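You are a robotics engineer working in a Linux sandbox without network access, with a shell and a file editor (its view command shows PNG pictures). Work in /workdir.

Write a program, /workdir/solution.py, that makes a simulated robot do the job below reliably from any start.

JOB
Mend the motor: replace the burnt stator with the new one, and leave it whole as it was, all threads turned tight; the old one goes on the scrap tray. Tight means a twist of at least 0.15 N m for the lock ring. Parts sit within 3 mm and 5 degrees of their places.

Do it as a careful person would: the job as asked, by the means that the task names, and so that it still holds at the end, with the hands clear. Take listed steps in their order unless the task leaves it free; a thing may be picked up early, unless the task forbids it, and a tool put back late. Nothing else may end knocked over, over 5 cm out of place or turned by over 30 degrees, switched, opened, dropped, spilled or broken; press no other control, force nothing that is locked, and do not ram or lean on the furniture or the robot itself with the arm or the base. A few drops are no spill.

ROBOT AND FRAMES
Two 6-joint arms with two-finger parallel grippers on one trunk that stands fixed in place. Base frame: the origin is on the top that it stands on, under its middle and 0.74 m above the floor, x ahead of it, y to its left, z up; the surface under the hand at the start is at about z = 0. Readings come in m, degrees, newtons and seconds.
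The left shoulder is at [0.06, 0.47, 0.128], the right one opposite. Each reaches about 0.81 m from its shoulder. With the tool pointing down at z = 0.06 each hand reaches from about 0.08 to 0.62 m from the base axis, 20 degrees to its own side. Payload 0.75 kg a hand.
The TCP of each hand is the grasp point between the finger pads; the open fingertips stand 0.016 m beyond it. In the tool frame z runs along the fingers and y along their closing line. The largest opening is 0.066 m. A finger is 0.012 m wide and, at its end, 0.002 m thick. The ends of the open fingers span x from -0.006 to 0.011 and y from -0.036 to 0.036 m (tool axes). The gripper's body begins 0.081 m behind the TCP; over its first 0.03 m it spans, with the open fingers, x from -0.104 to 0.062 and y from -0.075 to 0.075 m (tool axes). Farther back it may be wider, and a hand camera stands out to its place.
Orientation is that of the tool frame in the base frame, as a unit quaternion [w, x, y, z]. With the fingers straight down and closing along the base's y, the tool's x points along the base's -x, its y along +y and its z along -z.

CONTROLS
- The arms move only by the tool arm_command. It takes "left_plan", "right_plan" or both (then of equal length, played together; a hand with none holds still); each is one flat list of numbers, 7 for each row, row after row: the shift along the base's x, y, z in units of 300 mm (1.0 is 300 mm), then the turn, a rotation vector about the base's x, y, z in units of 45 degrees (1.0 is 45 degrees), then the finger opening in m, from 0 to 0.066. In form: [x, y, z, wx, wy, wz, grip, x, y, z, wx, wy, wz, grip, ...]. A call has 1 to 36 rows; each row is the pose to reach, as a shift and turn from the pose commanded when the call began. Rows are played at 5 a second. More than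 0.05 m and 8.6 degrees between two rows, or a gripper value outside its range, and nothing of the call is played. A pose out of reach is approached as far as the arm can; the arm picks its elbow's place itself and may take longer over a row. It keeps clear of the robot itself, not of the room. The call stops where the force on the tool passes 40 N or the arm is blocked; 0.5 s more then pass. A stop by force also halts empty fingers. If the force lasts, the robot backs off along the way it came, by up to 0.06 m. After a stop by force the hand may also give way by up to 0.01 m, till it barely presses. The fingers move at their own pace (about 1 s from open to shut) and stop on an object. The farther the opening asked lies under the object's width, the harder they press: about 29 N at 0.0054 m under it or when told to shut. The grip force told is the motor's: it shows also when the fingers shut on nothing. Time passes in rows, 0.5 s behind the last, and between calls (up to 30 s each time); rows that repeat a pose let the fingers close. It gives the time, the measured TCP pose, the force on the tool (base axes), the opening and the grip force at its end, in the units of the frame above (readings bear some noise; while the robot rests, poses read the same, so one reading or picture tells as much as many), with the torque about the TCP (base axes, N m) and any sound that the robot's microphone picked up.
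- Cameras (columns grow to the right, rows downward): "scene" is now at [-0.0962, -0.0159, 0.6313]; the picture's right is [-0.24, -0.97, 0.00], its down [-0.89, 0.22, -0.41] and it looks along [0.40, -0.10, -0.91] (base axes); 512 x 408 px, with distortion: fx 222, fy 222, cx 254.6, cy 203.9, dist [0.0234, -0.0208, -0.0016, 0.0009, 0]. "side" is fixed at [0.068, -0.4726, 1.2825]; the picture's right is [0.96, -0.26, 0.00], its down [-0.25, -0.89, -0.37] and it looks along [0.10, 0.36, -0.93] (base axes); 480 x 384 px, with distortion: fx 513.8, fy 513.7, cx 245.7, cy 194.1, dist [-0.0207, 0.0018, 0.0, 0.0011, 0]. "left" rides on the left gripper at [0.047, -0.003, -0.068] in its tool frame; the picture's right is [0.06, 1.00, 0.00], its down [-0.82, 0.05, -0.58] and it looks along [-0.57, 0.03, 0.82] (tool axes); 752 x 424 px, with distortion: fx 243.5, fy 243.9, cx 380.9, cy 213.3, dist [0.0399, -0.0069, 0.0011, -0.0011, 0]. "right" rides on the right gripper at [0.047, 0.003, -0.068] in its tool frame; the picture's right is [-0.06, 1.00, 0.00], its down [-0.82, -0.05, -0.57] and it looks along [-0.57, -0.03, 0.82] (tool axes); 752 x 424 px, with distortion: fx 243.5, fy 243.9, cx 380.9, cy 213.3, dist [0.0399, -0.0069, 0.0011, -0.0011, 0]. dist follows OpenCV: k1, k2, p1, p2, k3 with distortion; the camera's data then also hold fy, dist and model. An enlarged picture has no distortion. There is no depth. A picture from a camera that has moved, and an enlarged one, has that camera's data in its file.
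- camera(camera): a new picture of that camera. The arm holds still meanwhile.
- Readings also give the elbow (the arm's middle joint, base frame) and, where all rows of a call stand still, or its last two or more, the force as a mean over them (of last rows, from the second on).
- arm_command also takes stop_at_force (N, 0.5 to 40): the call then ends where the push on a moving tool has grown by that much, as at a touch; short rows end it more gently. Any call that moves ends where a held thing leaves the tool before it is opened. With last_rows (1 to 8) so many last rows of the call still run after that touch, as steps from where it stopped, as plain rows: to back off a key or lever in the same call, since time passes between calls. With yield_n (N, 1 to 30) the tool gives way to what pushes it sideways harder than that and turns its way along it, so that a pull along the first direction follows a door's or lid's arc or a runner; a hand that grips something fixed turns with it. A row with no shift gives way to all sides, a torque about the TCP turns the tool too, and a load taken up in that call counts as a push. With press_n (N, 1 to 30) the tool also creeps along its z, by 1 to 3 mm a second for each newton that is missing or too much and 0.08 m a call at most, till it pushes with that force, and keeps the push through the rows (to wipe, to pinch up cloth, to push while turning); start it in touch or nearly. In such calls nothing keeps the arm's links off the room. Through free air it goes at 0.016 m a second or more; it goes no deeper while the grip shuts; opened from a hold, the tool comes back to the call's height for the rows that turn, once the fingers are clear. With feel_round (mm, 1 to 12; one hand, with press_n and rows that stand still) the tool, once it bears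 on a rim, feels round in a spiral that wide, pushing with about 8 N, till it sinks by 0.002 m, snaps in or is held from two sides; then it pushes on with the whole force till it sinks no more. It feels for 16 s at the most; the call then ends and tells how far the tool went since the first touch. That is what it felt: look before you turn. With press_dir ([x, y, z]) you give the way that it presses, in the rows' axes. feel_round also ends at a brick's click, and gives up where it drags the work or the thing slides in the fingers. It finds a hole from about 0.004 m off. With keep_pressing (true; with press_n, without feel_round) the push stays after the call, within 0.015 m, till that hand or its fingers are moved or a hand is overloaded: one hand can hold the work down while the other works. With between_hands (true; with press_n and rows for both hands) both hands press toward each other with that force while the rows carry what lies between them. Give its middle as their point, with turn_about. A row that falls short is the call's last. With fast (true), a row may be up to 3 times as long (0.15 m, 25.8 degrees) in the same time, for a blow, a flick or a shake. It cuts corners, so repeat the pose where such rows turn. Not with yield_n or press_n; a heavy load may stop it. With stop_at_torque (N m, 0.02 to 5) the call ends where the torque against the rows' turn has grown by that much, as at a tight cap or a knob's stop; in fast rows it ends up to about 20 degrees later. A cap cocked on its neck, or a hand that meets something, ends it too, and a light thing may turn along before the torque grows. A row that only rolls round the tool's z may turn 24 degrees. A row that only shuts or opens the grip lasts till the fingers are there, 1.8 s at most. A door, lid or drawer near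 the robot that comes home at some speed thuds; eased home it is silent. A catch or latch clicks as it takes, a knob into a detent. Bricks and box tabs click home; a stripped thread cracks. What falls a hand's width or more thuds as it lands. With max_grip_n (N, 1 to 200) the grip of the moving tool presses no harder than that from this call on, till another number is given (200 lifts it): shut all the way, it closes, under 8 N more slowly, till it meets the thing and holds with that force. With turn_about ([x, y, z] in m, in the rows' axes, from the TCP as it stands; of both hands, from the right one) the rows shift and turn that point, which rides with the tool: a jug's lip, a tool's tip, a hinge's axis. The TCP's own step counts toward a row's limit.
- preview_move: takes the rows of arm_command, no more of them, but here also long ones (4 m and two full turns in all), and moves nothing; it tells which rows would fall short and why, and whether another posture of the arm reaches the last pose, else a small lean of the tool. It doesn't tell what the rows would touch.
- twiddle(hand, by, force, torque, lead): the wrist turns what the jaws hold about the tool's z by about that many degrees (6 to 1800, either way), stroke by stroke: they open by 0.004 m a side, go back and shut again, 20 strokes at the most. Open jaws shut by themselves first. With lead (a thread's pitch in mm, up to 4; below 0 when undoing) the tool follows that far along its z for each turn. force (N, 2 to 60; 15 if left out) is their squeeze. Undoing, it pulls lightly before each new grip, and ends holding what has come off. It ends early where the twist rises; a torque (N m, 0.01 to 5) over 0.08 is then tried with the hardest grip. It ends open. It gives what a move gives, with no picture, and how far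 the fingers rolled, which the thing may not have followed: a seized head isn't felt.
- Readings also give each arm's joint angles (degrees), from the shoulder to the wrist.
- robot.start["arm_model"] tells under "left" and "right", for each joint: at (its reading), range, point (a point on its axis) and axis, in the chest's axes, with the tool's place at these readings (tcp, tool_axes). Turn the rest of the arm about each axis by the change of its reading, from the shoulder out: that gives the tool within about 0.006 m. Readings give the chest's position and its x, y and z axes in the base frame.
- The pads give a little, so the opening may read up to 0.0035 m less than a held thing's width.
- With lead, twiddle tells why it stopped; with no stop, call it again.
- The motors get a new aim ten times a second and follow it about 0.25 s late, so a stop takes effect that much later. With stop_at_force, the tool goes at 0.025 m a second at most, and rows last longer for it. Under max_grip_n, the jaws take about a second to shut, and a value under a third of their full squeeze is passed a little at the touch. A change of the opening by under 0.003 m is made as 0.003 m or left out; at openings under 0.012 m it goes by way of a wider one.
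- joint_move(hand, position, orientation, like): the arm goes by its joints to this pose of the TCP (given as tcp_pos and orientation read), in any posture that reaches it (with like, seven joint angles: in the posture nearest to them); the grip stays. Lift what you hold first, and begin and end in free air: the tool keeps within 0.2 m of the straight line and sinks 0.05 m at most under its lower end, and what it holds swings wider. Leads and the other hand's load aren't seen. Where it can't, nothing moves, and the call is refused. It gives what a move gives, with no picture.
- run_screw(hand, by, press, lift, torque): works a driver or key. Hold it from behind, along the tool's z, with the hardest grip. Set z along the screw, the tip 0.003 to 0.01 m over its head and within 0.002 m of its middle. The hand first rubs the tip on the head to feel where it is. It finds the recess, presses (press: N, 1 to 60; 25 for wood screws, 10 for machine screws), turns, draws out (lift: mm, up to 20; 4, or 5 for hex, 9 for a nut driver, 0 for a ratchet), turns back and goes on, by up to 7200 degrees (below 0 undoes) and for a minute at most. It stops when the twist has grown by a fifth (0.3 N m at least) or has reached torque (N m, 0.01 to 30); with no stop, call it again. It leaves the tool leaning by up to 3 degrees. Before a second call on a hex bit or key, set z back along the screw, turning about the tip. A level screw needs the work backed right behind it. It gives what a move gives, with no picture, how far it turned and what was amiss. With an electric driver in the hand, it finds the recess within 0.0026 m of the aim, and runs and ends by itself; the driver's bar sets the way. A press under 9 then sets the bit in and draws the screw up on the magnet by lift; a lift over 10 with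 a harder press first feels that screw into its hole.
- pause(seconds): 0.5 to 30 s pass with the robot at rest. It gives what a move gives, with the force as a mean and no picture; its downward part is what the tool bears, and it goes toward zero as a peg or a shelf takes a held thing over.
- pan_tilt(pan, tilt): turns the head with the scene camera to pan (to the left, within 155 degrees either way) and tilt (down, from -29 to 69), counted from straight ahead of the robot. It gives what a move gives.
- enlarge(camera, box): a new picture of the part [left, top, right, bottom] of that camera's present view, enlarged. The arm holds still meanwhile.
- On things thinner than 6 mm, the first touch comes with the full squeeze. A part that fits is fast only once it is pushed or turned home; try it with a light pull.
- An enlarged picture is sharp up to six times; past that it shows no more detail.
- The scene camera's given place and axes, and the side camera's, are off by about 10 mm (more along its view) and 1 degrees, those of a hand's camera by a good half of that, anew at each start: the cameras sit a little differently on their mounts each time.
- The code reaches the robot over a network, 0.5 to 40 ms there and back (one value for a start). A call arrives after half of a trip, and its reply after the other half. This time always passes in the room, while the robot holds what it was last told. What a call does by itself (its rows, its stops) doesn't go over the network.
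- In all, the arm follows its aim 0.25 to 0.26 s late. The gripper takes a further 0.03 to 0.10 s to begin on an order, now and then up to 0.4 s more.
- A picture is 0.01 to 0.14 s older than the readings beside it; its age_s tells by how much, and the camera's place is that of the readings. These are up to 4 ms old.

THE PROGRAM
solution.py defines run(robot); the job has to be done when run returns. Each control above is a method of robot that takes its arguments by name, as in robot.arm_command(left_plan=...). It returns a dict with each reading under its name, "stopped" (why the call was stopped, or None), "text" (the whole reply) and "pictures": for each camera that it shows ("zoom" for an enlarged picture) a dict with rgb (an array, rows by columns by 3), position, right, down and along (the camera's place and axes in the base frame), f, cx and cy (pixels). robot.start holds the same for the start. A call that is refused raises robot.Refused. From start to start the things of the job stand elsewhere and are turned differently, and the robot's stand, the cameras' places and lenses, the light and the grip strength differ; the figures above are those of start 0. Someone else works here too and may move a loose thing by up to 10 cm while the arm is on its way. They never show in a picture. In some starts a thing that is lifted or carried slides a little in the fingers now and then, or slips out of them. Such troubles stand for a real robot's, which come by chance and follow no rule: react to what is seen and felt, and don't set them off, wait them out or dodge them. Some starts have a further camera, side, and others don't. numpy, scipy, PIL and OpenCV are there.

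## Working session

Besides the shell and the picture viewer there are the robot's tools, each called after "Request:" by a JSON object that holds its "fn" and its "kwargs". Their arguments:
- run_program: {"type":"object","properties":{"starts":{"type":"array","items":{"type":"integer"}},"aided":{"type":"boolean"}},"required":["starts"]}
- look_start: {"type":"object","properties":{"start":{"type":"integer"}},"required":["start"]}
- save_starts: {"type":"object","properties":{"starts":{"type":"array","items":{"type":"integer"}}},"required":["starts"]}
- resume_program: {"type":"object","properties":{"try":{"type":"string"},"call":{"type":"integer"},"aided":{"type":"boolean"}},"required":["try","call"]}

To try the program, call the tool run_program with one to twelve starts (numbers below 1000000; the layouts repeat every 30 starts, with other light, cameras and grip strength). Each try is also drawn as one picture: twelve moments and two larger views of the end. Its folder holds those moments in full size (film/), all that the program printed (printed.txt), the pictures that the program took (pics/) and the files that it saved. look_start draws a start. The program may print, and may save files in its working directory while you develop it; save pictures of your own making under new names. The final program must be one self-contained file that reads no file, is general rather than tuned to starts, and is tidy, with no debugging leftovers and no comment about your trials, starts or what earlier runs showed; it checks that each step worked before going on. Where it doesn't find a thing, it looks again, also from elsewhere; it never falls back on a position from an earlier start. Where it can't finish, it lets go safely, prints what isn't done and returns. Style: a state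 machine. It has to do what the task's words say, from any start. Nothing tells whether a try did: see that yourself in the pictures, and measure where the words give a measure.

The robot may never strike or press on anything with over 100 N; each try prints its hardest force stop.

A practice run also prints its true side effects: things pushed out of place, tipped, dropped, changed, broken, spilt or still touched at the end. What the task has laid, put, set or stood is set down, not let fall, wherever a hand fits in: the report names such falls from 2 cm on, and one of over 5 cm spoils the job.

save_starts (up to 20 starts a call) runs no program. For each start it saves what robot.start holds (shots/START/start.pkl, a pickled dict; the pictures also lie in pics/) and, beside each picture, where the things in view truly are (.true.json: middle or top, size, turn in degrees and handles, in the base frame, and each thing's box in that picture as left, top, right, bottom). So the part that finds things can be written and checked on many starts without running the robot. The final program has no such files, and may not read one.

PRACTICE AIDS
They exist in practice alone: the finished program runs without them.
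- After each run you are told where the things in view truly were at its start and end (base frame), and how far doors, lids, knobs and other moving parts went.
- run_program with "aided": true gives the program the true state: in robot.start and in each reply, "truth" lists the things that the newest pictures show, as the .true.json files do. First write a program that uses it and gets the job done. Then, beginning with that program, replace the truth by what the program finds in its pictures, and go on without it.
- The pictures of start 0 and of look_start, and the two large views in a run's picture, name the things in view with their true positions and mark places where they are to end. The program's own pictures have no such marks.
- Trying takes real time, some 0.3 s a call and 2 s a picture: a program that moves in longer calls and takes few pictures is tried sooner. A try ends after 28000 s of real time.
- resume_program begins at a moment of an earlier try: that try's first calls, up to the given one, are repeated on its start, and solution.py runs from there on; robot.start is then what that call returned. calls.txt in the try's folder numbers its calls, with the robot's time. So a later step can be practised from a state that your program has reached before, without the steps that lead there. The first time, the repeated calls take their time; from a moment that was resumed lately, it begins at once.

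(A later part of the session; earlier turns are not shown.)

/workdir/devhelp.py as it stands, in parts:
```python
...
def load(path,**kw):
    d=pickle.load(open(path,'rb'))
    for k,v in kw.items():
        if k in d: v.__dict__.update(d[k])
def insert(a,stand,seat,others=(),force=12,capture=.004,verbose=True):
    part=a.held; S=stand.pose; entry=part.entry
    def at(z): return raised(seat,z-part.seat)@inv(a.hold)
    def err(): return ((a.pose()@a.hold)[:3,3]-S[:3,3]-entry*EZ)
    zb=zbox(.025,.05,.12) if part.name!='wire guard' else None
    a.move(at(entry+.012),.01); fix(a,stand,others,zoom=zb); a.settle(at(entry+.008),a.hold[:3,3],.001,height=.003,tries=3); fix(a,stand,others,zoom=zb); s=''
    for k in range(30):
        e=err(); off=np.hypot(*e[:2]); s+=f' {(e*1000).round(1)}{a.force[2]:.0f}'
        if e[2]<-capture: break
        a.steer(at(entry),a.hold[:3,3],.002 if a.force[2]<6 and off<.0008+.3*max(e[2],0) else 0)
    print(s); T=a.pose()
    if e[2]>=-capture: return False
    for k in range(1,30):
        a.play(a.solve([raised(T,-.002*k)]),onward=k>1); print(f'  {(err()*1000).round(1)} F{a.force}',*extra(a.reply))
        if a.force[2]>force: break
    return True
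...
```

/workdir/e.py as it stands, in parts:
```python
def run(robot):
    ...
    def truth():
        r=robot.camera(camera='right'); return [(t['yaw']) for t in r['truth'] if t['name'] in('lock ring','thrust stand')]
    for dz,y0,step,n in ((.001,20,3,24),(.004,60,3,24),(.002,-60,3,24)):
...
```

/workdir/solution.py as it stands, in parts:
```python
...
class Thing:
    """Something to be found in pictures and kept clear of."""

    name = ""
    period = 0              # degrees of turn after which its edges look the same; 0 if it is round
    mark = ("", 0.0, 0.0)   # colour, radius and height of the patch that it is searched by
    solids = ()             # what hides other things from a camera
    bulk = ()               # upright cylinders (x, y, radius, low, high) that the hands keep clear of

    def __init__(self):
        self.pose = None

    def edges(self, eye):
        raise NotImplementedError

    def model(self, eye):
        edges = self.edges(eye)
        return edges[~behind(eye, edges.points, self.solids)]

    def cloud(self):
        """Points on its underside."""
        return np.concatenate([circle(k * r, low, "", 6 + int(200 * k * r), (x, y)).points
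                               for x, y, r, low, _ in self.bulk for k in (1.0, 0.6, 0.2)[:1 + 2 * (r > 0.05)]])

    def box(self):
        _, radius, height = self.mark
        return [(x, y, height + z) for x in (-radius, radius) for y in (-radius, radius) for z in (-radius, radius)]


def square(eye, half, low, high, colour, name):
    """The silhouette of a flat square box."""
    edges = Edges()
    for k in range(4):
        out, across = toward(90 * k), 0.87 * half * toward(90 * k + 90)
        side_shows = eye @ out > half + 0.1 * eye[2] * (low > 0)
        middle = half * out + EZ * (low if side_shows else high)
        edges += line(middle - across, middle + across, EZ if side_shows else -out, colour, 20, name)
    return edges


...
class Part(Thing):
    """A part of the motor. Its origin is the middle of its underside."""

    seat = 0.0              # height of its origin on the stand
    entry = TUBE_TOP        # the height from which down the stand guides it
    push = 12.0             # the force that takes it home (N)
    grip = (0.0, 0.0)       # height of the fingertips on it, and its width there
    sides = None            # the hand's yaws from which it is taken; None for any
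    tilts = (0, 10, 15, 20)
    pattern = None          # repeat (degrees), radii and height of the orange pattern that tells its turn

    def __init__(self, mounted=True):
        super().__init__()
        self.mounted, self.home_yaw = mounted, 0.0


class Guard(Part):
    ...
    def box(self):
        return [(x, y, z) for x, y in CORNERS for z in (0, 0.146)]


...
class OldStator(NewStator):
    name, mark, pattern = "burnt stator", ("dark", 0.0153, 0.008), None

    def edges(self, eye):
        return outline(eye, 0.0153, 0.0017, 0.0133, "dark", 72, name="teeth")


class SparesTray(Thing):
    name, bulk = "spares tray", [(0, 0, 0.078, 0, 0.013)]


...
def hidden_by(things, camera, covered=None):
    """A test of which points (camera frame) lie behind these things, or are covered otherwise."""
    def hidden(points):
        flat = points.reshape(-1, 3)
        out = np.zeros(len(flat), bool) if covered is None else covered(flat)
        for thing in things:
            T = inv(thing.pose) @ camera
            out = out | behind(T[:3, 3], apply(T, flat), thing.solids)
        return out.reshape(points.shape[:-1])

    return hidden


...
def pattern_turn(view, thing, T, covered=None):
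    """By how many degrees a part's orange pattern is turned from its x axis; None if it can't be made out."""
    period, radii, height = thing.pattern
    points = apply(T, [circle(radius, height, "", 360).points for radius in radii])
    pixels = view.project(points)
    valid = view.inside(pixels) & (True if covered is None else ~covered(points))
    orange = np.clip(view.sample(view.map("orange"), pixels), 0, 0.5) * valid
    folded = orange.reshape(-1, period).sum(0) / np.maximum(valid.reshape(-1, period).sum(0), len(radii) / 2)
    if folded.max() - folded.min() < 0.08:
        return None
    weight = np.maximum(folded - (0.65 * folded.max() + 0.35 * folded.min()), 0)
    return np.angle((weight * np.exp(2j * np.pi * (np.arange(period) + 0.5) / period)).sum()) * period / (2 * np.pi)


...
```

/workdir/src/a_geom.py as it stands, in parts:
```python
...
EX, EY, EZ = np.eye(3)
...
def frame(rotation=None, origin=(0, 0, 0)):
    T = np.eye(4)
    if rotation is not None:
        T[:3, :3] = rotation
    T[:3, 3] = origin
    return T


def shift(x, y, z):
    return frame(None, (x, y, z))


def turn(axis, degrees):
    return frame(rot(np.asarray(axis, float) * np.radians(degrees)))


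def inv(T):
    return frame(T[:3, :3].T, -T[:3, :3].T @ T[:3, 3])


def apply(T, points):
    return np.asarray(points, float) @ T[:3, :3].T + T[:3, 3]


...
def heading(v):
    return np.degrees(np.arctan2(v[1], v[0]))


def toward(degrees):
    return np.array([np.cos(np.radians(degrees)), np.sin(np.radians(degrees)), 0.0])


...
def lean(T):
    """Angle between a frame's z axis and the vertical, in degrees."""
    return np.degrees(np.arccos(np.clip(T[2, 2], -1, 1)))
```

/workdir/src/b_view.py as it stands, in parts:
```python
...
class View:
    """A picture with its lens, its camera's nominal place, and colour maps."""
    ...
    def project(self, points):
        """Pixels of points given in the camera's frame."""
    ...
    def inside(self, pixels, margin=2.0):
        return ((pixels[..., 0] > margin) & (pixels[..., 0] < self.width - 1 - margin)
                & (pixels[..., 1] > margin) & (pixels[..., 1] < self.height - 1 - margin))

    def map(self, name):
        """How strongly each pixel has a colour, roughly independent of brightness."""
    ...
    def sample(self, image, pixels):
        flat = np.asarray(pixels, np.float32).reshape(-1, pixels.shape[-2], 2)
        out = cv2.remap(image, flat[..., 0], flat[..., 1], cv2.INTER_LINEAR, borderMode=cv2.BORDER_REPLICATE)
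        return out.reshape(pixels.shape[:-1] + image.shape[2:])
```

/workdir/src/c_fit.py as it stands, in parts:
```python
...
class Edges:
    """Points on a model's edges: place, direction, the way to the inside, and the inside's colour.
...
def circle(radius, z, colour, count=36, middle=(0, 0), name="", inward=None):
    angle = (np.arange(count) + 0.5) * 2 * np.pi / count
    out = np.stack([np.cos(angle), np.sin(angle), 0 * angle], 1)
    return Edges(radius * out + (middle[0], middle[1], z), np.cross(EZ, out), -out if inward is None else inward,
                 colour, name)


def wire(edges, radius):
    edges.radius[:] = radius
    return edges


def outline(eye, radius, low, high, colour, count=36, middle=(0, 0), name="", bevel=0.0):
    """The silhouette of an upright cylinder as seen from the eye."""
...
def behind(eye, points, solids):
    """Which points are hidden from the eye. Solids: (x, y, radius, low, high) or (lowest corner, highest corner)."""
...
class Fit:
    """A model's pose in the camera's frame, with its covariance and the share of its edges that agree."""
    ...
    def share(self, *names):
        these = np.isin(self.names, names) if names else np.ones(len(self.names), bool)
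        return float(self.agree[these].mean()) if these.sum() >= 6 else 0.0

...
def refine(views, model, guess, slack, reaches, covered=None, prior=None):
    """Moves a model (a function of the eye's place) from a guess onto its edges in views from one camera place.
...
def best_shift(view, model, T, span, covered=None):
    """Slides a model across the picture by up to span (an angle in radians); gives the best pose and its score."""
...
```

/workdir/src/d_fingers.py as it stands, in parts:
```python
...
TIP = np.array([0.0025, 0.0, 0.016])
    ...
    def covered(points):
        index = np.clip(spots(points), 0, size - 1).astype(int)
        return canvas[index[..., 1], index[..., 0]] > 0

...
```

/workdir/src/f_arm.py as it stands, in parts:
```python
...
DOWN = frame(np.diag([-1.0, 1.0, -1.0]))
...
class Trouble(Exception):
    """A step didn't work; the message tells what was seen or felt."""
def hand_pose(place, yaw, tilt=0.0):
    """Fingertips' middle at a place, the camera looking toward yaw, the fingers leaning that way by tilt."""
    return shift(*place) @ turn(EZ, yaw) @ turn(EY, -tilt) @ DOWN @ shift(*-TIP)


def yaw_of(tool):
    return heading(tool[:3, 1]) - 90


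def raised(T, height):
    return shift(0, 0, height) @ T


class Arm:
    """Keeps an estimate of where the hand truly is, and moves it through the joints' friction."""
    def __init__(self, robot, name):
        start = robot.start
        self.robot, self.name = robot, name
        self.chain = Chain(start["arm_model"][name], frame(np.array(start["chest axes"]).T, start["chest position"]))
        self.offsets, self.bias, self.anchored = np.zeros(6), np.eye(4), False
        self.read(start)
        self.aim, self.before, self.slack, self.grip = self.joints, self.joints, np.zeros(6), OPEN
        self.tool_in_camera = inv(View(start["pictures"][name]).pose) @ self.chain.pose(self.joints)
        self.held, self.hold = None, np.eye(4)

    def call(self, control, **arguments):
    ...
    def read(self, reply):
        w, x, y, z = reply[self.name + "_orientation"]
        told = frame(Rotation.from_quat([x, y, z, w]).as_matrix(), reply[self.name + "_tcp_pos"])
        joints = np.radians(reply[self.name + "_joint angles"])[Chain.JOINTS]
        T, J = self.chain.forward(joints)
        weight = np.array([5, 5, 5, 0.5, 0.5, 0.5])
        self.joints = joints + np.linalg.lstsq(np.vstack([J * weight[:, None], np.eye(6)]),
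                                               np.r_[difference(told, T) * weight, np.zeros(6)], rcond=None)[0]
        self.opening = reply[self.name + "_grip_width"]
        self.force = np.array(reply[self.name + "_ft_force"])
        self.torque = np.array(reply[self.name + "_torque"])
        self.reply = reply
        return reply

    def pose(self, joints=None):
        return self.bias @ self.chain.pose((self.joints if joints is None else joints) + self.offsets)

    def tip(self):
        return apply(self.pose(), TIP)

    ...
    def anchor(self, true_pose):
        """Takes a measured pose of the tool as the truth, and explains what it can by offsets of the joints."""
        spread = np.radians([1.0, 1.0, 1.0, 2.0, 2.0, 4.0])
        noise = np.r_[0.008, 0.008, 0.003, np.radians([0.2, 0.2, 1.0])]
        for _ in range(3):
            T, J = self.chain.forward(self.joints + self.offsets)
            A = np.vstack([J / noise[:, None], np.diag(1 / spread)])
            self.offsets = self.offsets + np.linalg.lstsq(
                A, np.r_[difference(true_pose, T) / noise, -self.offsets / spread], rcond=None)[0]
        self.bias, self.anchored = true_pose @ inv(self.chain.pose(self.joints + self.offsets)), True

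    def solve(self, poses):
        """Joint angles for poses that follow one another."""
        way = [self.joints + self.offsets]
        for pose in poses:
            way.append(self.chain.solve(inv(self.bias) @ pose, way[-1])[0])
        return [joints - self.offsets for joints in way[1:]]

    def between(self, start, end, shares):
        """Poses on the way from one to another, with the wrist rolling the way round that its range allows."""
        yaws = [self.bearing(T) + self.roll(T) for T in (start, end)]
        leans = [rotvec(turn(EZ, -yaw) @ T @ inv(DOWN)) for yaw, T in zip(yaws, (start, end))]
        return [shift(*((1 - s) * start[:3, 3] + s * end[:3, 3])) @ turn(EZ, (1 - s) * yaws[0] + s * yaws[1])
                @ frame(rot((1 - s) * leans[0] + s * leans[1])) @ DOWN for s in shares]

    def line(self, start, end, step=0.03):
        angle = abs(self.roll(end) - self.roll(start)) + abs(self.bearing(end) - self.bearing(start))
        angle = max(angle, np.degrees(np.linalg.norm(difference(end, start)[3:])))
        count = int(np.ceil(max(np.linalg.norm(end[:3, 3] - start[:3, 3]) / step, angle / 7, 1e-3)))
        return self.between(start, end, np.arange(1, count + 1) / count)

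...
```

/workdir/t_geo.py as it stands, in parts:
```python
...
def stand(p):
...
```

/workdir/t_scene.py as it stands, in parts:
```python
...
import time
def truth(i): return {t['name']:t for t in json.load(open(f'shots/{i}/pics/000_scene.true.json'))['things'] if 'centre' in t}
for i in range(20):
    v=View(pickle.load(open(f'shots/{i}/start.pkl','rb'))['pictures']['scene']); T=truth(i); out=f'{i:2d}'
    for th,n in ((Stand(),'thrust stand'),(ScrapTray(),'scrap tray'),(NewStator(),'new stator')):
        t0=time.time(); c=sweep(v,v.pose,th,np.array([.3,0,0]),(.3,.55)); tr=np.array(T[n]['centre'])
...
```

View /workdir/v/a.png

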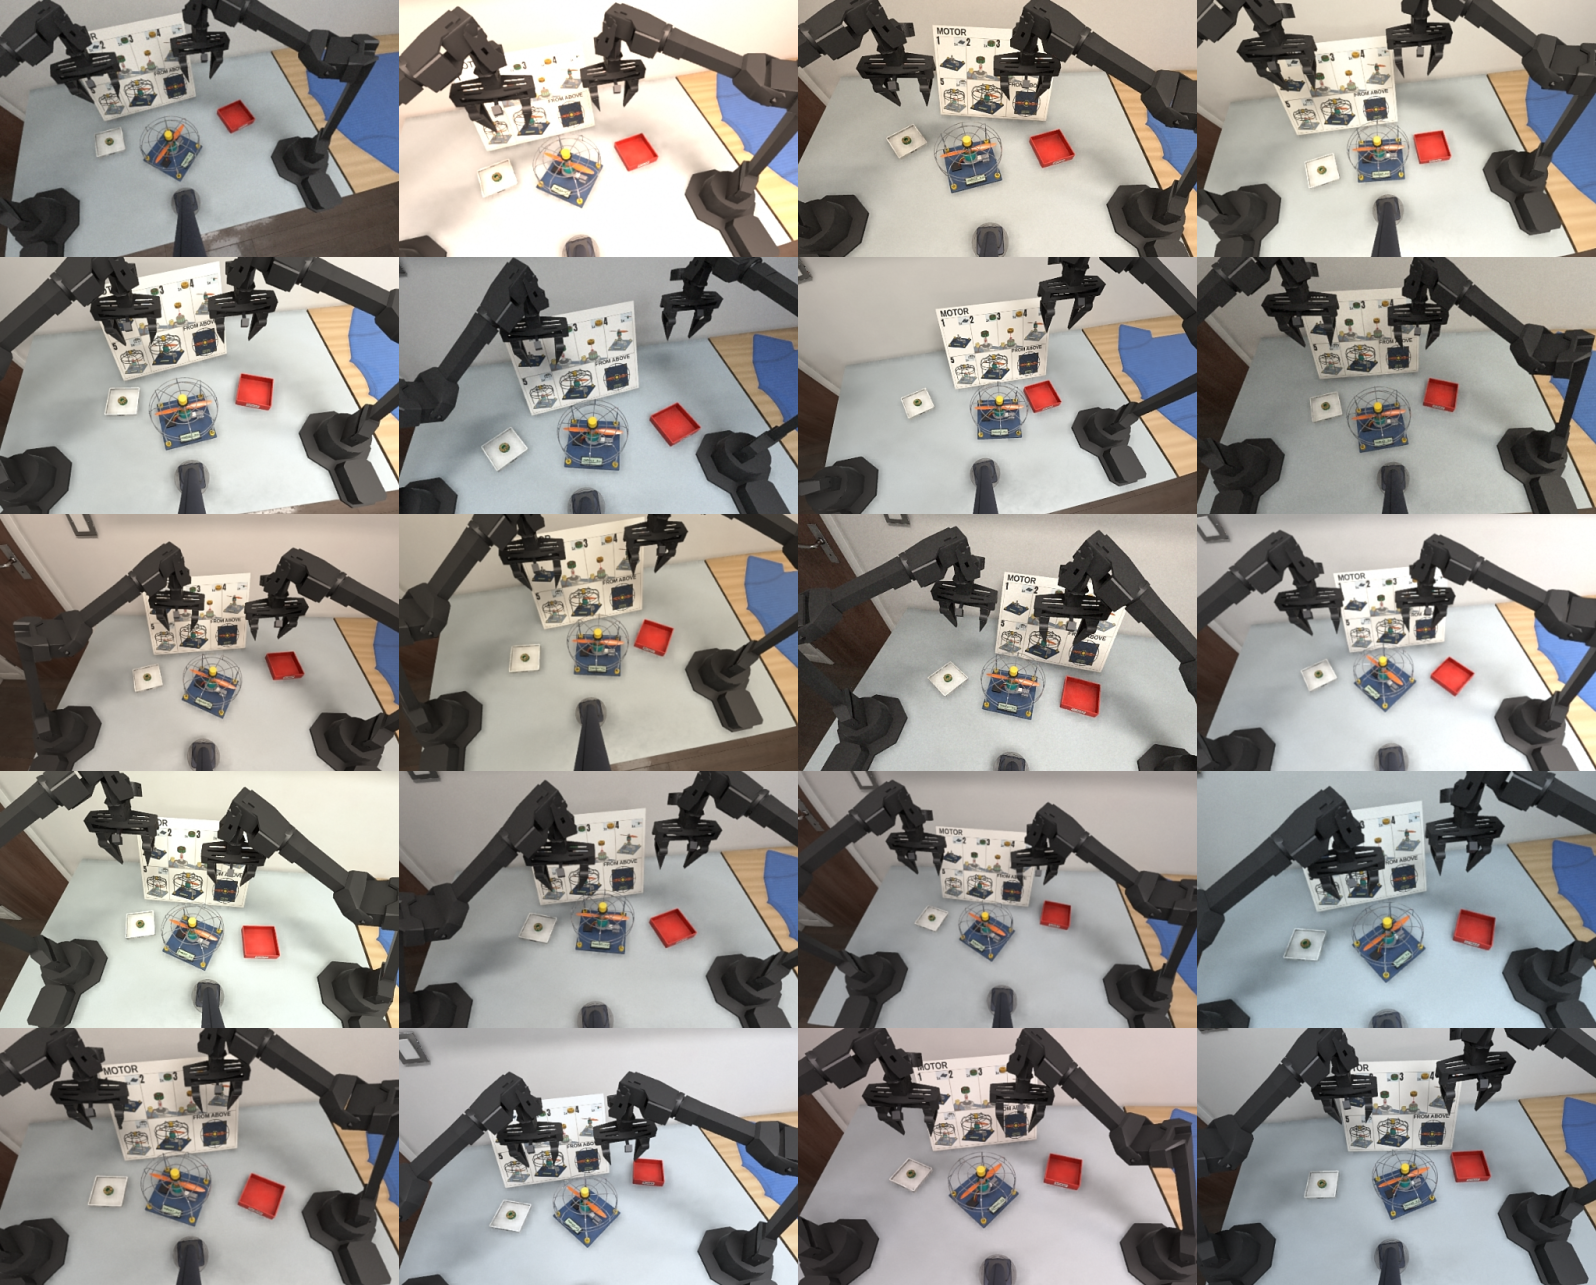

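```bash
cd /workdir && grep -h -i -E "pop|sound|click|thud" runs/*/printed.txt | cut -c1-260 | head -12; grep -h -E "locate|held share" runs/01[0-8]_start19/printed.txt | cut -c1-200 | head -40; python3 - <<'EOF'
import pickle
s=pickle.load(open('shots/3/start.pkl','rb')); print(list(s))
EOF
```

```text
grip t=28.8 tip=[226.  -68.2 138.9] yaw=61.7 lean=[-0.   0.3] F=[-0.1  0.6  0.4] T=[-0.07 -0.08 -0.01] w=0.0232 gf=33.1  heard: pop
lift 0.08 t=57.3 tip=[230.3 -65.7  70.6] yaw=-25.7 lean=[ -0.2 -14.6] F=[ 6.2 -8.8 -3.4] T=[-0.1  -0.08 -0.06] w=0.0372 gf=33.3  heard: pop
lift 0.11 t=54.6 tip=[227.1 -66.7 109.2] yaw=17.0 lean=[-0.5  0.2] F=[ 0.2 -0.9 -4.3] T=[ 0.06 -0.05  0.04] w=0.0167 gf=32.6  heard: pop
locate new stator share 0.91 doubt 0.20 at [283.8 229.9   5.6] moved [-1.2  0.9  1.6] lean 1.4 yaw -0.1 turn None
locate new stator share 0.84 doubt 0.18 at [284.1 229.6   4.7] moved [ 0.3 -0.3 -0.9] lean 2.0 yaw -0.3 turn -4.831183087916476
   held share 0.83 doubt 0.24 [-0.5 -0.6  0.9] [ 0.2 -0.3 -0.1] in tool [ 4.1  0.  21.2]
   held share 0.82 doubt 0.21 [ 0.   0.1 -0.1] [-0.2  0.   0.1] in tool [ 4.1  0.1 21.1]
   held share 0.84 doubt 0.20 [0.1 0.  0. ] [-0.  -0.1  0. ] in tool [ 4.2  0.1 21.1]
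   held share 0.70 doubt 0.21 [ 1.2  0.2 -0.7] [-0.8  7.8  0.2] in tool [ 5.4  0.3 20.4]
['stopped', 'text', 'time', 'left_tcp_pos', 'left_orientation', 'left_ft_force', 'left_torque', 'left_grip_width', 'left_grip_force', 'left_joint angles', 'left_elbow', 'right_tcp_pos', 'right_orientation', 'right_ft_force', 'right_torque', 'right_grip_width', 'right_grip_force', 'right_joint angles', 'right_elbow', 'chest position', 'chest axes', 'head pan, tilt', 'pictures', 'arm_model']
```

```bash
cd /workdir && mkdir -p old/v3 && cp src/*.py devhelp.py e.py old/v3/ && cat > src/g_things.py <<'EOF'


# ---------------------------------------------------------------- the things, each in its own frame with z up

TUBE_TOP = 0.0873
CORNERS = 0.0723 * np.array([(1, 1), (-1, 1), (-1, -1), (1, -1)])


def cuboid(half, low, high):
    return np.array([(x, y, z) for x in (-half, half) for y in (-half, half) for z in (low, high)])


def square(eye, half, low, high, colour, name):
    """The silhouette of a flat square box."""
    edges = Edges()
    for k in range(4):
        out, across = toward(90 * k), 0.87 * half * toward(90 * k + 90)
        side_shows = eye @ out > half + 0.1 * eye[2] * (low > 0)
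        middle = half * out + EZ * (low if side_shows else high)
        edges += line(middle - across, middle + across, EZ if side_shows else -out, colour, 20, name)
    return edges


class Thing:
    """Something to be found in pictures and kept clear of."""

    name = ""
    period = 0              # degrees of turn after which its edges look the same; 0 if it is round
    mark = ("", 0.0, 0.0)   # colour, radius and height of the patch that it is searched by
    detail = ()             # points round what is worth enlarging
    solids = ()             # what hides other things from a camera
    bulk = ()               # upright cylinders (x, y, radius, low, high) that the hands keep clear of

    def __init__(self):
        self.pose = None

    @property
    def place(self):
        return self.pose[:3, 3]

    @property
    def yaw(self):
        return 0.0 if self.pose is None else heading(self.pose[:3, 0])

    def edges(self, eye):
        raise NotImplementedError

    def model(self, eye):
        edges = self.edges(eye)
        return edges[~behind(eye, edges.points, self.solids)]


class Stand(Thing):
    name, period, mark, detail = "thrust stand", 90, ("blue", 0.086, 0.01), cuboid(0.11, 0, 0.06)
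    solids = [(0, 0, 0.0235, 0.052, 0.054), (0, 0, 0.015, 0.055, 0.059), (0, 0, 0.0055, 0.059, 0.085)]
    bulk = [(0, 0, 0.092, 0, 0.016), (0, 0, 0.065, 0, 0.05), (0, 0, 0.025, 0, 0.06), (0, 0, 0.007, 0, TUBE_TOP),
            *[(x, y, 0.02, 0, 0.025) for x, y in CORNERS]]

    def edges(self, eye):
        edges = square(eye, 0.086, 0.0035, 0.0115, "blue", "plate")
        for corner in CORNERS:
            edges += outline(eye, 0.008, 0.013, 0.0242, "yellow", 24, corner, "socket")
        edges += outline(eye, 0.0248, 0.051, 0.055, "-blue", 48, name="flange")
        return edges + circle(0.0029, 0.0863, "dark", 16, name="hole")


class ScrapTray(Thing):
    name, period, mark, detail = "scrap tray", 90, ("red", 0.06, 0.014), cuboid(0.09, 0, 0.03)
    floor = 0.004
    bulk = [(0, 0, 0.055, 0, floor)] + [(*(0.058 * toward(side) + along * toward(side + 90))[:2], 0.007, 0, 0.028)
                                        for side in range(0, 360, 90) for along in np.arange(-0.058, 0.05, 0.0145)]

    def edges(self, eye):
        return square(eye, 0.06, 0.0, 0.028, "red", "rim")


class SparesTray(Thing):
    name, floor = "spares tray", 0.004
    bulk = [(0, 0, 0.055, 0, floor)] + [(*0.063 * toward(way)[:2], 0.013, 0, 0.013) for way in range(0, 360, 20)]


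class Part(Thing):
    """A part of the motor. Its origin is the middle of its underside."""

    seat = 0.0              # height of its origin on the stand
    entry = TUBE_TOP        # the height from which down the stand guides it
    lift = 0.045            # how far it has to be raised from its seat to be taken away
    push = 6.0              # the force that takes it home (N)
    grip, width = 0.0, 0.0  # height of the fingertips on it, and its width there
    sides = range(0, 360, 15)       # the hand's yaws from which it is taken
    tilts = (0, 10, 15, 20)
    repeat = 15             # degrees of turn after which it fits the stand as before
    pattern = None          # radii and height of the orange pattern that tells its turn

    def __init__(self):
        super().__init__()
        self.home_yaw = 0.0

    @property
    def top(self):
        return max(solid[4] for solid in self.bulk)


class Guard(Part):
    name, period, mark = "wire guard", 90, ("yellow", 0.012, 0.137)
    seat, entry, lift, push = 0.012, 0.0242, 0.125, 22.0
    grip, width, sides, repeat = 0.128, 0.024, (45, 135, 225, 315), 90
    detail = np.concatenate([cuboid(0.01, -0.025, 0.03) + (x, y, 0) for x, y in CORNERS])
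    solids = [(0, 0, 0.016, 0.12, 0.124), (0, 0, 0.011, 0.126, 0.144)]
    bulk = [(0, 0, 0.104, 0.075, 0.123), (0, 0, 0.016, 0.119, 0.146), *[(x, y, 0.003, 0, 0.1) for x, y in CORNERS]]

    def edges(self, eye):
        edges = outline(eye, 0.012, 0.1248, 0.1453, "yellow", 48, name="knob", bevel=0.001)
        for radius, z in ((0.1021, 0.0769), (0.1021, 0.0989), (0.07, 0.121), (0.04, 0.121)):
            edges += wire(circle(radius, z, "wire", 48, name="cage"), 0.0013)
        for k in range(8):
            out, across = toward(45 * k), toward(45 * k + 90)
            edges += wire(line(0.02 * out + 0.121 * EZ, 0.08 * out + 0.121 * EZ, across, "wire", 10, "cage"), 0.0013)
            if k % 2:
                edges += wire(line(0.1022 * out + 0.006 * EZ, 0.1022 * out + 0.07 * EZ, across, "wire", 20, "leg"),
                              0.0025)
        return edges


class Rotor(Part):
    name, mark, detail = "rotor", ("teal", 0.0188, 0.018), cuboid(0.025, -0.005, 0.055)
    seat, push = 0.06, 22.0
    grip, width, sides, tilts, repeat = 0.0445, 0.018, (90, 270), (0, -8, 8), 180
    pattern = (np.linspace(0.025, 0.08, 12), 0.039)
    solids = [(0, 0, 0.0175, 0.001, 0.028), (0, 0, 0.008, 0.03, 0.052),
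              ((-0.085, -0.007, 0.036), (0.085, 0.007, 0.042))]
    bulk = [(0, 0, 0.019, 0, 0.044), (0, 0, 0.01, 0, 0.054),
            *[(x, 0, 0.011, 0.034, 0.044) for x in np.arange(-0.08, 0.081, 0.016)]]

    def edges(self, eye):
        return (outline(eye, 0.0188, 0.0, 0.0292, "teal", 64, name="bell", bevel=0.001)
                + outline(eye, 0.009, 0.043, 0.0534, "any", 32, name="nut", bevel=0.001))


class Ring(Part):
    name, mark, detail = "lock ring", ("yellow", 0.012, 0.006), cuboid(0.02, -0.005, 0.015)
    seat, lift, push = 0.0772, 0.03, 4.0
    grip, width, tilts = 0.002, 0.024, (0,)
    thread_start, pitch = 0.0801, 0.001
    solids = [(0, 0, 0.0108, 0.0005, 0.008)]
    bulk = [(0, 0, 0.012, 0, 0.009)]

    def edges(self, eye):
        return (outline(eye, 0.0119, 0.0, 0.0088, "yellow", 56, name="rim")
                + circle(0.0061, 0.0088, "any", 24, name="bore"))


class NewStator(Part):
    name, mark, detail = "new stator", ("coil", 0.0153, 0.01), cuboid(0.024, -0.005, 0.02)
    seat = 0.0622
    grip, width, repeat = 0.005, 0.0305, 30
    pattern = (np.linspace(0.0095, 0.013, 5), 0.0135)
    solids = [(0, 0, 0.0135, 0.002, 0.0125)]
    bulk = [(0, 0, 0.016, 0, 0.015)]

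    def edges(self, eye):
        return (outline(eye, 0.0153, 0.0017, 0.0133, "green", 72, name="teeth")
                + circle(0.00835, 0.015, "green", 36, name="hub") + circle(0.0063, 0.015, "any", 24, name="bore"))


class OldStator(NewStator):
    name, mark, pattern = "burnt stator", ("dark", 0.0153, 0.008), None

    def edges(self, eye):
        return outline(eye, 0.0153, 0.0017, 0.0133, "dark", 72, name="teeth")


# ---------------------------------------------------------------- finding things in pictures

def hidden_by(things, camera, covered=None):
    """A test of which points (camera frame) lie behind these things, or are covered otherwise."""
    def hidden(points):
        flat = points.reshape(-1, 3)
        out = np.zeros(len(flat), bool) if covered is None else covered(flat)
        for thing in things:
            T = inv(thing.pose) @ camera
            out = out | behind(T[:3, 3], apply(T, flat), thing.solids)
        return out.reshape(points.shape[:-1])

    return hidden


def sweep(view, camera, thing, centre, span, covered=None):
    """Places on the level of centre, within span of it, where a picture shows the thing's colour patch; best first."""
    colour, radius, height = thing.mark
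    step = np.clip(radius / 3, 0.004, 0.012)
    grid = np.stack(np.meshgrid(*[np.arange(-s, s + 1e-6, step) for s in span], [height], indexing="ij"), -1)[:, :, 0]
    means = []
    for ring in (0.65, 1.65):
        points = apply(inv(camera), (centre + grid)[:, :, None] + circle(ring * radius, 0, "", 12).points)
        pixels = view.project(points)
        valid = view.inside(pixels) & (points[..., 2] > 0.02) & (True if covered is None else ~covered(points))
        means.append(((view.sample(view.map(colour), pixels) * valid).sum(2) / np.maximum(valid.sum(2), 1),
                      valid.mean(2)))
    score = (means[0][0] - means[1][0]) * np.minimum(1, 2 * np.minimum(means[0][1], means[1][1])) ** 2
    peaks = (score == ndimage.maximum_filter(score, int(2 * radius / step) + 1)) & (score > 0.04)
    return (centre + grid[peaks] - height * EZ)[np.argsort(-score[peaks])]


def align(views, camera, thing, place, slack, covered=None):
    """The best fit of a thing that stands upright near a place; of turns that look the same, the one nearest its own."""
    yaws = thing.yaw + (np.arange(-thing.period / 2, thing.period / 2, 9) if thing.period else np.zeros(1))
    distance = np.linalg.norm(place - camera[:3, 3])
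    reach = 1000 * np.clip(0.3 * thing.mark[1], 0.005, 0.009) / distance
    tries = []
    for yaw in yaws:
        guess = inv(camera) @ shift(*place) @ turn(EZ, yaw)
        for scale in (0.94, 1.0, 1.06):
            scaled = shift(*((scale - 1) * apply(guess, thing.mark[2] * EZ))) @ guess
            pose, score = best_shift(views[-1], thing.model, scaled, 0.7 * thing.mark[1] / distance, covered)
            rough = refine(views[-1:], thing.model, pose, slack, [reach, reach / 2], covered, guess)
            tries.append((rough.share() + score, rough.pose, guess))
    return max((refine(views, thing.model, pose, slack, [reach, reach / 2, reach / 4, 4], covered, guess)
                for _, pose, guess in sorted(tries, key=lambda t: -t[0])[:3]), key=Fit.share)


def pattern_turn(view, part, T, covered=None):
    """By how many degrees a part's orange pattern is turned from its x axis; None if it can't be made out."""
    (radii, height), period = part.pattern, part.repeat
    points = apply(T, [circle(radius, height, "", 360).points for radius in radii])
    pixels = view.project(points)
    valid = view.inside(pixels) & (True if covered is None else ~covered(points))
    orange = np.clip(view.sample(view.map("orange"), pixels), 0, 0.5) * valid
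    folded = orange.reshape(-1, period).sum(0) / np.maximum(valid.reshape(-1, period).sum(0), len(radii) / 2)
    if folded.max() - folded.min() < 0.04:
        return None
    weight = np.maximum(folded - (0.65 * folded.max() + 0.35 * folded.min()), 0)
    return np.angle((weight * np.exp(2j * np.pi * (np.arange(period) + 0.5) / period)).sum()) * period / (2 * np.pi)


def clutter_in(view, camera, known):
    """Cylinders for what stands on the plain table beyond the known ones: it is taken to lean away at the least."""
    colours = cv2.GaussianBlur(view.rgb, (0, 0), 1.0)
    contrast = cv2.morphologyEx(colours, cv2.MORPH_GRADIENT, np.ones((3, 3), np.uint8)).max(2)
    busy = (contrast / (colours.mean(2) + 25) > 0.075).astype(np.float32)
    for x, y, radius, low, high in known:
        rims = np.concatenate([circle(radius + 0.025, z, "", 16, (x, y)).points for z in (0, high + 0.01)])
        cv2.fillConvexPoly(busy, cv2.convexHull(view.project(apply(inv(camera), rims)).astype(np.int32)), 0)
    foot, ways = camera[:3, 3] * (1, 1, 0), np.array([toward(way) for way in range(-80, 81)])
    ranges = np.arange(0.25, 0.95, 0.004)
    met = view.sample(busy, view.project(apply(inv(camera), foot + ways[:, None] * ranges[:, None]))) > 0.5
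    front = ndimage.minimum_filter1d(ndimage.median_filter(np.where(met.any(1), ranges[met.argmax(1)], 1.0), 3), 5)
    return np.array([(*(foot + (near + depth) * way)[:2], 0.02, 0, min(0.27, 0.05 + 2 * depth))
                     for near, way in zip(front[::2], ways[::2]) for depth in (0.005, 0.03, 0.06, 0.09, 0.12, 0.16)])
EOF
cat > src/h_room.py <<'EOF'


# ---------------------------------------------------------------- room to move; solids are rows (x, y, radius, low, high)

MARGIN = 0.03
TRUNK = np.array([(0.0, 0.0, 0.055, 0.0, 0.7)])
TABLE = np.array([(0.0, 0.0, 2.0, -0.1, 0.0)])


def placed(bulk, T):
    solids = np.array(bulk, float)
    foot = apply(T, solids[:, [0, 1, 3]])
    return np.c_[foot[:, :2], solids[:, 2], foot[:, 2], foot[:, 2] + solids[:, 4] - solids[:, 3]]


def hand_bulk(opening):
    """The fingers, the body and the camera, in the tool's frame."""
    fingers = [(x, side * (opening / 2 + 0.001 + min(0.45 * back, 0.025)), TIP[2] - back)
               for back in (0, 0.012, 0.025, 0.04, 0.06, 0.08) for side in (-1, 1)
               for x in (0.006 + 0.19 * back, -0.001 - 0.36 * back)]
    body = [(x, y, -0.081) for x in np.linspace(-0.104, 0.062, 7) for y in np.linspace(-0.075, 0.075, 7)]
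    camera = [(x, y, -0.055) for x in (0.03, 0.07) for y in (-0.022, 0.022)]
    return np.array([(x, y, 0.002, z, z + 0.05) for x, y, z in fingers + body + camera])


def gaps(movers, solids):
    """For each mover and solid: the gap sideways, and how far the mover is above and below the solid."""
    a, b = movers[:, None], solids[None]
    return (np.hypot(a[..., 0] - b[..., 0], a[..., 1] - b[..., 1]) - a[..., 2] - b[..., 2],
            a[..., 3] - b[..., 4], b[..., 3] - a[..., 4])


def clearance(movers, solids):
    return float(np.max(gaps(movers, solids), 0).min(initial=1.0))


def rise(movers, solids):
    """By how much movers have to be raised to pass over the solids."""
    beside, above, _ = gaps(movers, solids)
    return float(np.where(beside < MARGIN, MARGIN - above, 0).max(initial=0.0))


def nearby(solids, place, distance):
    return solids[np.hypot(*(solids[:, :2] - place[:2]).T) - solids[:, 2] < distance]


def upright(T):
    return shift(*T[:3, 3]) @ turn(EZ, heading(T[:3, 0]))


def grasp(part, pose, side, tilt):
    """The tool's pose for taking a part that stands at a pose."""
    return pose @ hand_pose(part.grip * EZ, side, tilt)


class Room:
    """Where things are believed to be, and the choices of grasps, places and ways that follow from it."""

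    def __init__(self):
        self.stand, self.scrap, self.spares = Stand(), ScrapTray(), SparesTray()
        self.guard, self.rotor, self.ring, self.old, self.new = Guard(), Rotor(), Ring(), OldStator(), NewStator()
        self.parts = [self.guard, self.rotor, self.ring, self.old, self.new]
        self.clutter = np.zeros((0, 5))

    def things(self, *without):
        return [thing for thing in [self.stand, self.scrap, self.spares, *self.parts]
                if thing.pose is not None and thing not in without]

    def groups(self, *without):
        return [placed(thing.bulk, thing.pose) for thing in self.things(*without)] + [TRUNK, self.clutter]

    def obstacles(self, *without):
        return np.concatenate(self.groups(*without))

    def seat(self, part, turns=0):
        return self.stand.pose @ shift(0, 0, part.seat) @ turn(EZ, part.home_yaw + turns * part.repeat)

    def on_stand(self, part):
        if part.pose is None:
            return False
        off = part.place - self.stand.place
        return np.hypot(*off[:2]) < 0.006 and part.seat - 0.008 < off[2] < part.entry - 0.002

    def move_stand(self, pose):
        """Notes a new pose of the stand, and of all that is on it."""
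        for part in [part for part in self.parts if self.on_stand(part)]:
            part.pose = pose @ inv(self.stand.pose) @ part.pose
        self.stand.pose = pose

    def strain(self, arm, part, tool, groups):
        """How awkward it is to work on a part with the tool at a pose: little reach, little room, much roll."""
        hand = placed(hand_bulk(part.width + 0.014), tool)
        reach = min(arm.reach(tool), arm.reach(raised(tool, part.lift)))
        room = [clearance(hand, nearby(solids, tool[:3, 3], 0.2)) for solids in groups]
        return (np.exp(-np.maximum([reach] + room, -0.1) / 0.01).sum() + 0.03 * (arm.roll(tool) / 90) ** 2
                + 0.001 * lean(tool @ DOWN))

    def best_seat(self, arm, part, hold):
        """The strain of the best turn at which to mount a part that is held so, and the part's pose then."""
        groups = [self.clutter, TRUNK]
        seats = [self.seat(part, turns) for turns in range(360 // part.repeat)]
        return min(((self.strain(arm, part, seat @ inv(hold), groups) + 0.02 * (turns > 0), seat)
                    for turns, seat in enumerate(seats)), key=lambda choice: choice[0])

    def best_grasp(self, arm, part, to_mount):
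        """The side and tilt from which to take a part where it is."""
        groups, choices = self.groups(part), []
        if self.on_stand(part):
            groups = self.groups(self.stand, *filter(self.on_stand, self.parts))
        for tilt in part.tilts:
            for side in part.sides:
                choices.append((self.strain(arm, part, grasp(part, part.pose, side, tilt), groups), side, tilt))
        if to_mount:
            choices = [(cost + self.best_seat(arm, part, inv(grasp(part, np.eye(4), side, tilt)))[0], side, tilt)
                       for cost, side, tilt in choices]
        return min(choices)[1:]

    def reserved(self, *without):
        """The room that a hand will need over the trays and over the parts that are put by."""
        spots = [(self.scrap.place, 0.01)] + [(part.place, part.grip) for part in self.parts
                                              if part not in without and not self.on_stand(part)]
        return np.array([solid for (x, y, _), height in spots
                         for solid in ((x, y, 0.045, 0, 0.3), (x, y, 0.105, height + 0.09, 0.3))])

    def parking(self, arm):
        """The pose on the table at which the held part, and the hand that sets it down, have the most room."""
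        part, choices = arm.held, []
        solids, kept = self.obstacles(part), self.reserved(part)
        hand = hand_bulk(part.width + 0.014)
        inward = -np.sign(arm.chain.shoulder[1])
        side = yaw_of(arm.pose()) - part.yaw
        for way in inward * np.arange(-24, 90, 3):
            for radius in np.arange(0.24, 0.52, 0.02):
                place = arm.chain.shoulder * (1, 1, 0) + radius * toward(way)
                near = nearby(solids, place, 0.2)
                if clearance(placed(part.bulk[:1], shift(*place)), near) < 0:
                    continue
                for roll in (0, -30, 30, -60, 60, -90, 90):
                    pose = shift(*place) @ turn(EZ, way + roll - side)
                    tool = pose @ inv(arm.hold)
                    room = min(clearance(placed(part.bulk, pose), np.concatenate([near, kept])),
                               clearance(placed(hand, tool), near),
                               arm.reach(tool) + 0.02, arm.reach(raised(tool, 0.05)) + 0.02, 0.045)
                    far = np.linalg.norm(place - self.stand.place)
                    choices.append((room - 0.00005 * abs(roll) - 0.02 * far, room, pose))
        if not choices or max(choices, key=lambda choice: choice[0])[1] < 0.003:
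            raise Trouble(f"there is no room on the table for the {part.name}")
        return max(choices, key=lambda choice: choice[0])[2]

    def way(self, arm, goal):
        """Poses that take the hand, with what it holds, over and round everything to above a goal."""
        start, foot = arm.pose(), arm.chain.shoulder * (1, 1, 0)
        solids = np.concatenate([self.obstacles(arm.held), TABLE])
        solids, hand = solids[solids[:, 4] < TRUNK[0, 4]], hand_bulk(arm.opening)
        shares = np.linspace(0, 1, len(arm.line(start, goal, 0.02)) + 1)
        ends = [T[:3, 3] - foot for T in (start, goal)]
        radii, ways = (np.interp(shares, (0, 1), values)
                       for values in ([np.hypot(*end[:2]) for end in ends], [heading(end) for end in ends]))
        swing = np.minimum(1, 3.5 * np.minimum(shares, 1 - shares)) * min(1, np.linalg.norm(ends[1] - ends[0]) / 0.2)
        plans = []
        for bulge in (0, -0.03, -0.06, -0.09, -0.12, -0.16, 0.03, 0.06):
            poses = [frame(T[:3, :3], foot + radius * toward(way) + T[2, 3] * EZ)
                     for T, radius, way in zip(arm.between(start, goal, shares), radii + bulge * swing, ways)]
            heights, crowding = [], 0.0
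            for T in poses:
                movers = placed(hand, T)
                if arm.held:
                    movers = np.concatenate([movers, placed(arm.held.bulk, T @ arm.hold)])
                heights.append(T[2, 3] + rise(movers, nearby(solids, T[:3, 3], 0.22)))
                crowding = max(crowding, 0.02 - clearance(movers, TRUNK))
            heights = ndimage.maximum_filter1d(heights, 3)
            heights = np.minimum(np.maximum.accumulate(heights), np.maximum.accumulate(heights[::-1])[::-1])
            poses = [raised(T, height - T[2, 3]) for T, height in zip(poses, heights)]
            short = max(0.0, -min(arm.reach(T) for T in poses))
            plans.append((heights.max() + heights.mean() + 0.3 * abs(bulge) + 10 * (short + crowding), poses))
        return min(plans, key=lambda plan: plan[0])[1]
EOF
python3 - <<'EOF'
import re
s=open('/workdir/src/f_arm.py').read()
s=s.replace('''        self.offsets, self.bias, self.anchored = np.zeros(6), np.eye(4), False
        self.read(start)''','''        self.offsets, self.bias, self.anchored = np.zeros(6), np.eye(4), False
        self.held, self.hold = None, np.eye(4)
        self.read(start)''')
s=s.replace('''self.chain.pose(self.joints)
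        self.held, self.hold = None, np.eye(4)
''','''self.chain.pose(self.joints)
''')
s=s.replace('''        self.reply = reply
        return reply
''','''        self.reply = reply
        self.carry()
        return reply

    def carry(self):
        if self.held:
            self.held.pose = self.pose() @ self.hold
''')
s=s.replace('''inv(self.chain.pose(self.joints + self.offsets)), True
''','''inv(self.chain.pose(self.joints + self.offsets)), True
        self.carry()
''')
open('/workdir/src/f_arm.py','w').write(s)
EOF
cat > t_room.py <<'EOF'
from dv import *
import time
class R: pass
def truth(i): return {t['name']:t for t in json.load(open(f'shots/{i}/pics/000_scene.true.json'))['things'] if 'centre' in t}
def P(t,z=0): return shift(t['centre'][0],t['centre'][1],z)@turn(EZ,t['yaw'])
def leaf(t):
    L=P(t); out=[]
    for z in np.arange(.005,.265,.02):
        for x in np.arange(-.205,.21,.01):
            p=apply(L,[x,-.097+z*.51,0]); out.append((p[0],p[1],.005,0,z))
    return np.array(out)
def px(p): return (int((.65-p[1])*300),int((.75-p[0])*300))
def draw(im,S,col):
    for x,y,r,lo,hi in S: cv2.circle(im,px((x,y)),max(1,int(r*300)),col,1)
ims=[]
for i in [int(a) for a in sys.argv[1:]] or range(20):
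    r=R(); r.start=pickle.load(open(f'shots/{i}/start.pkl','rb')); T=truth(i); room=Room(); t0=time.time()
    room.stand.pose=P(T['thrust stand']); room.scrap.pose=P(T['scrap tray']); room.spares.pose=P(T['spares tray']); room.new.pose=P(T['new stator'],.004)
    for p in room.parts[:4]: p.pose=room.seat(p)
    v=View(r.start['pictures']['scene']); LF=leaf(T['motor leaflet'])
    room.clutter=clutter_in(v,v.pose,np.concatenate([placed(t.bulk,t.pose) for t in room.things()]))
    l,rr=Arm(r,'left'),Arm(r,'right'); a=l if room.stand.place[1]>0 else rr
    im=np.full((260,390,3),255,np.uint8); draw(im,room.clutter[::6],(200,200,0)); draw(im,LF[:42],(0,0,0)); out=f'{i:2d} {a.name[0]}'
    def put(a,T): a.joints=a.solve(a.line(a.pose(),T))[-1]; a.carry()
    for p in room.parts[:3]:
        side,tilt=room.best_grasp(a,p,False); G=grasp(p,p.pose,side,tilt); put(a,G); a.held,a.hold,a.opening=p,inv(a.pose())@p.pose,p.width
        try: pose=room.parking(a)
        except Trouble as e: out+=' NOROOM'; break
        put(a,raised(G,.02)); W=room.way(a,raised(pose@inv(a.hold),.03))
        cl=min(clearance(np.r_[placed(p.bulk,w@a.hold),placed(hand_bulk(p.width),w)],LF) for w in W)
        out+=f' | {p.name[:5]} t{tilt} roll{a.roll(G):4.0f} z{max(w[2,3] for w in W)-.016:.2f} reach{min(a.reach(w) for w in W)*1000:3.0f} leaf{cl*1000:4.0f} room{clearance(placed(p.bulk,pose),room.obstacles(p))*1000:3.0f}'
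        cv2.polylines(im,[np.array([px(w[:3,3]) for w in W])],False,(255,0,255)); put(a,pose@inv(a.hold)); a.held=None; p.pose=pose
    for t in room.things(): draw(im,placed(t.bulk,t.pose),(0,0,255) if t in room.parts else (255,0,0))
    for arm,p,m in ((rr,room.old,False),(l,room.new,True)):
        side,tilt=room.best_grasp(arm,p,m); G=grasp(p,p.pose,side,tilt); out+=f' | {p.name[:3]} t{tilt} roll{arm.roll(G):4.0f} r{arm.reach(G)*1000:3.0f}'
        if m: out+=f' r{arm.reach(raised(room.best_seat(arm,p,inv(G)@p.pose)[1]@inv(p.pose)@G,.045))*1000:3.0f}'
    print(out,f'{time.time()-t0:.0f}s'); cv2.putText(im,str(i),(5,15),0,.5,(0,0,0)); ims.append(im)
while len(ims)%4: ims.append(im*0)
cv2.imwrite('v/a.png',np.vstack([np.hstack(ims[k:k+4]) for k in range(0,len(ims),4)]))
EOF
python3 t_room.py
```

```text
 0 l | wire  t20 roll -18 z0.22 reach 12 leaf 139 room 31 | rotor t-8 roll 116 z0.21 reach 49 leaf  48 room 56 | lock  t0 roll  59 z0.12 reach 23 leaf  59 room 38 | bur t20 roll  39 r 54 | new t10 roll -49 r 91 r 37 2s
 1 r | wire  t20 roll  35 z0.26 reach  8 leaf  89 room 27 | rotor t8 roll  78 z0.16 reach 36 leaf  39 room 50 | lock  t0 roll -15 z0.12 reach 45 leaf  27 room 48 | bur t0 roll -15 r 63 | new t10 roll -52 r102 r 59 2s
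 2 l | wire  t15 roll  37 z0.26 reach 24 leaf 119 room 33 | rotor t0 roll  78 z0.16 reach 64 leaf  74 room 44 | lock  t0 roll -42 z0.12 reach 80 leaf  31 room 52 | bur t20 roll  22 r 66 | new t0 roll  -9 r133 r 84 2s
 3 l | wire  t20 roll -74 z0.43 reach-97 leaf  10 room 15 | rotor t-8 roll  66 z0.16 reach 23 leaf  10 room 21 | lock  t0 roll  54 z0.12 reach 16 leaf  88 room 14 | bur t20 roll  48 r 57 | new t10 roll -97 r 55 r 48 2s
 4 r | wire  t20 roll  76 z0.27 reach 22 leaf  76 room 15 | rotor t-8 roll -63 z0.16 reach 25 leaf 156 room 35 | lock  t0 roll -66 z0.12 reach 13 leaf  63 room 49 | bur t20 roll  44 r 54 | new t20 roll  32 r 69 r 39 2s
 5 r | wire  t20 roll  58 z0.39 reach  6 leaf  58 room 42 | rotor t-8 roll -81 z0.16 reach 32 leaf 102 room 38 | lock  t0 roll -55 z0.12 reach 23 leaf  13 room 41 | bur t20 roll  41 r 59 | new t15 roll -74 r 45 r 39 2s
 6 r | wire  t0 roll -34 z0.39 reach 21 leaf  43 room  8 | rotor t-8 roll -75 z0.16 reach  0 leaf  99 room 16 | lock  t0 roll  -4 z0.12 reach 15 leaf 113 room 45 | bur t0 roll  -4 r 42 | new t20 roll -39 r101 r 24 1s
 7 l | wire  t20 roll -62 z0.43 reach 11 leaf  75 room 15 | rotor t-8 roll  77 z0.16 reach 16 leaf 153 room 30 | lock  t0 roll  66 z0.12 reach 17 leaf 147 room 28 | bur t20 roll  43 r 40 | new t10 roll -66 r 79 r 37 2s
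 8 r | wire  t20 roll  50 z0.27 reach 30 leaf 100 room 42 | rotor t0 roll  88 z0.16 reach 44 leaf  75 room 49 | lock  t0 roll  -2 z0.12 reach 60 leaf  90 room 60 | bur t0 roll  -2 r 62 | new t10 roll -63 r 93 r 52 2s
 9 r | wire  t15 roll  60 z0.43 reach  9 leaf  59 room 31 | rotor t0 roll -81 z0.16 reach 10 leaf 114 room 25 | lock  t0 roll  -6 z0.12 reach 51 leaf  -0 room 19 | bur t0 roll  -6 r 51 | new t15 roll -51 r 66 r 39 2s
10 l NOROOM | bur t20 roll  38 r 78 | new t0 roll-143 r 50 r 65 0s
11 r | wire  t20 roll  24 z0.26 reach -5 leaf  72 room 27 | rotor t8 roll  69 z0.16 reach 22 leaf 116 room 48 | lock  t0 roll   6 z0.12 reach 19 leaf 111 room 27 | bur t10 roll   6 r 80 | new t10 roll  35 r115 r 55 2s
12 l | wire  t0 roll   6 z0.43 reach-34 leaf  59 room 15 | rotor t-8 roll  48 z0.16 reach 14 leaf 103 room 24 | lock  t0 roll  21 z0.12 reach 28 leaf  13 room 33 | bur t20 roll  44 r 38 | new t0 roll -31 r 47 r 28 1s
13 r | wire  t20 roll -31 z0.26 reach 12 leaf  72 room 44 | rotor t0 roll -71 z0.16 reach 40 leaf  55 room 55 | lock  t0 roll -11 z0.12 reach 51 leaf  -2 room 38 | bur t0 roll -11 r 75 | new t20 roll  32 r124 r 43 2s
14 l | wire  t15 roll -16 z0.26 reach  9 leaf  97 room 34 | rotor t0 roll  31 z0.16 reach 72 leaf  69 room 42 | lock  t0 roll -29 z0.12 reach 91 leaf  48 room 29 | bur t20 roll   4 r 53 | new t0 roll -67 r 90 r 93 2s
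15 r | wire  t20 roll  13 z0.26 reach 10 leaf 111 room 40 | rotor t0 roll -34 z0.16 reach 52 leaf  90 room 45 | lock  t0 roll  -4 z0.12 reach 70 leaf  72 room 55 | bur t0 roll -19 r 74 | new t10 roll -64 r109 r 37 2s
16 l | wire  t10 roll   3 z0.39 reach 19 leaf  45 room 19 | rotor t-8 roll  45 z0.16 reach  5 leaf  98 room 25 | lock  t0 roll  47 z0.12 reach 23 leaf  17 room 18 | bur t20 roll  41 r 51 | new t0 roll -33 r 60 r 24 2s
17 r | wire  t20 roll  24 z0.21 reach -6 leaf  75 room 43 | rotor t8 roll  69 z0.27 reach  2 leaf 101 room 40 | lock  t0 roll  -9 z0.30 reach-32 leaf  91 room 99 | bur t0 roll  -9 r 68 | new t15 roll  42 r100 r 40 2s
18 l | wire  t20 roll -27 z0.27 reach 12 leaf 120 room 37 | rotor t0 roll -67 z0.16 reach 58 leaf  63 room 53 | lock  t0 roll   7 z0.12 reach 75 leaf  51 room 48 | bur t20 roll  10 r 62 | new t0 roll -57 r 98 r 79 2s
19 r | wire  t10 roll  -6 z0.35 reach  9 leaf  55 room 20 | rotor t0 roll -50 z0.16 reach 21 leaf 119 room 33 | lock  t0 roll  -5 z0.12 reach 57 leaf  25 room 45 | bur t0 roll  -5 r 57 | new t15 roll -72 r 89 r 34 2s
```

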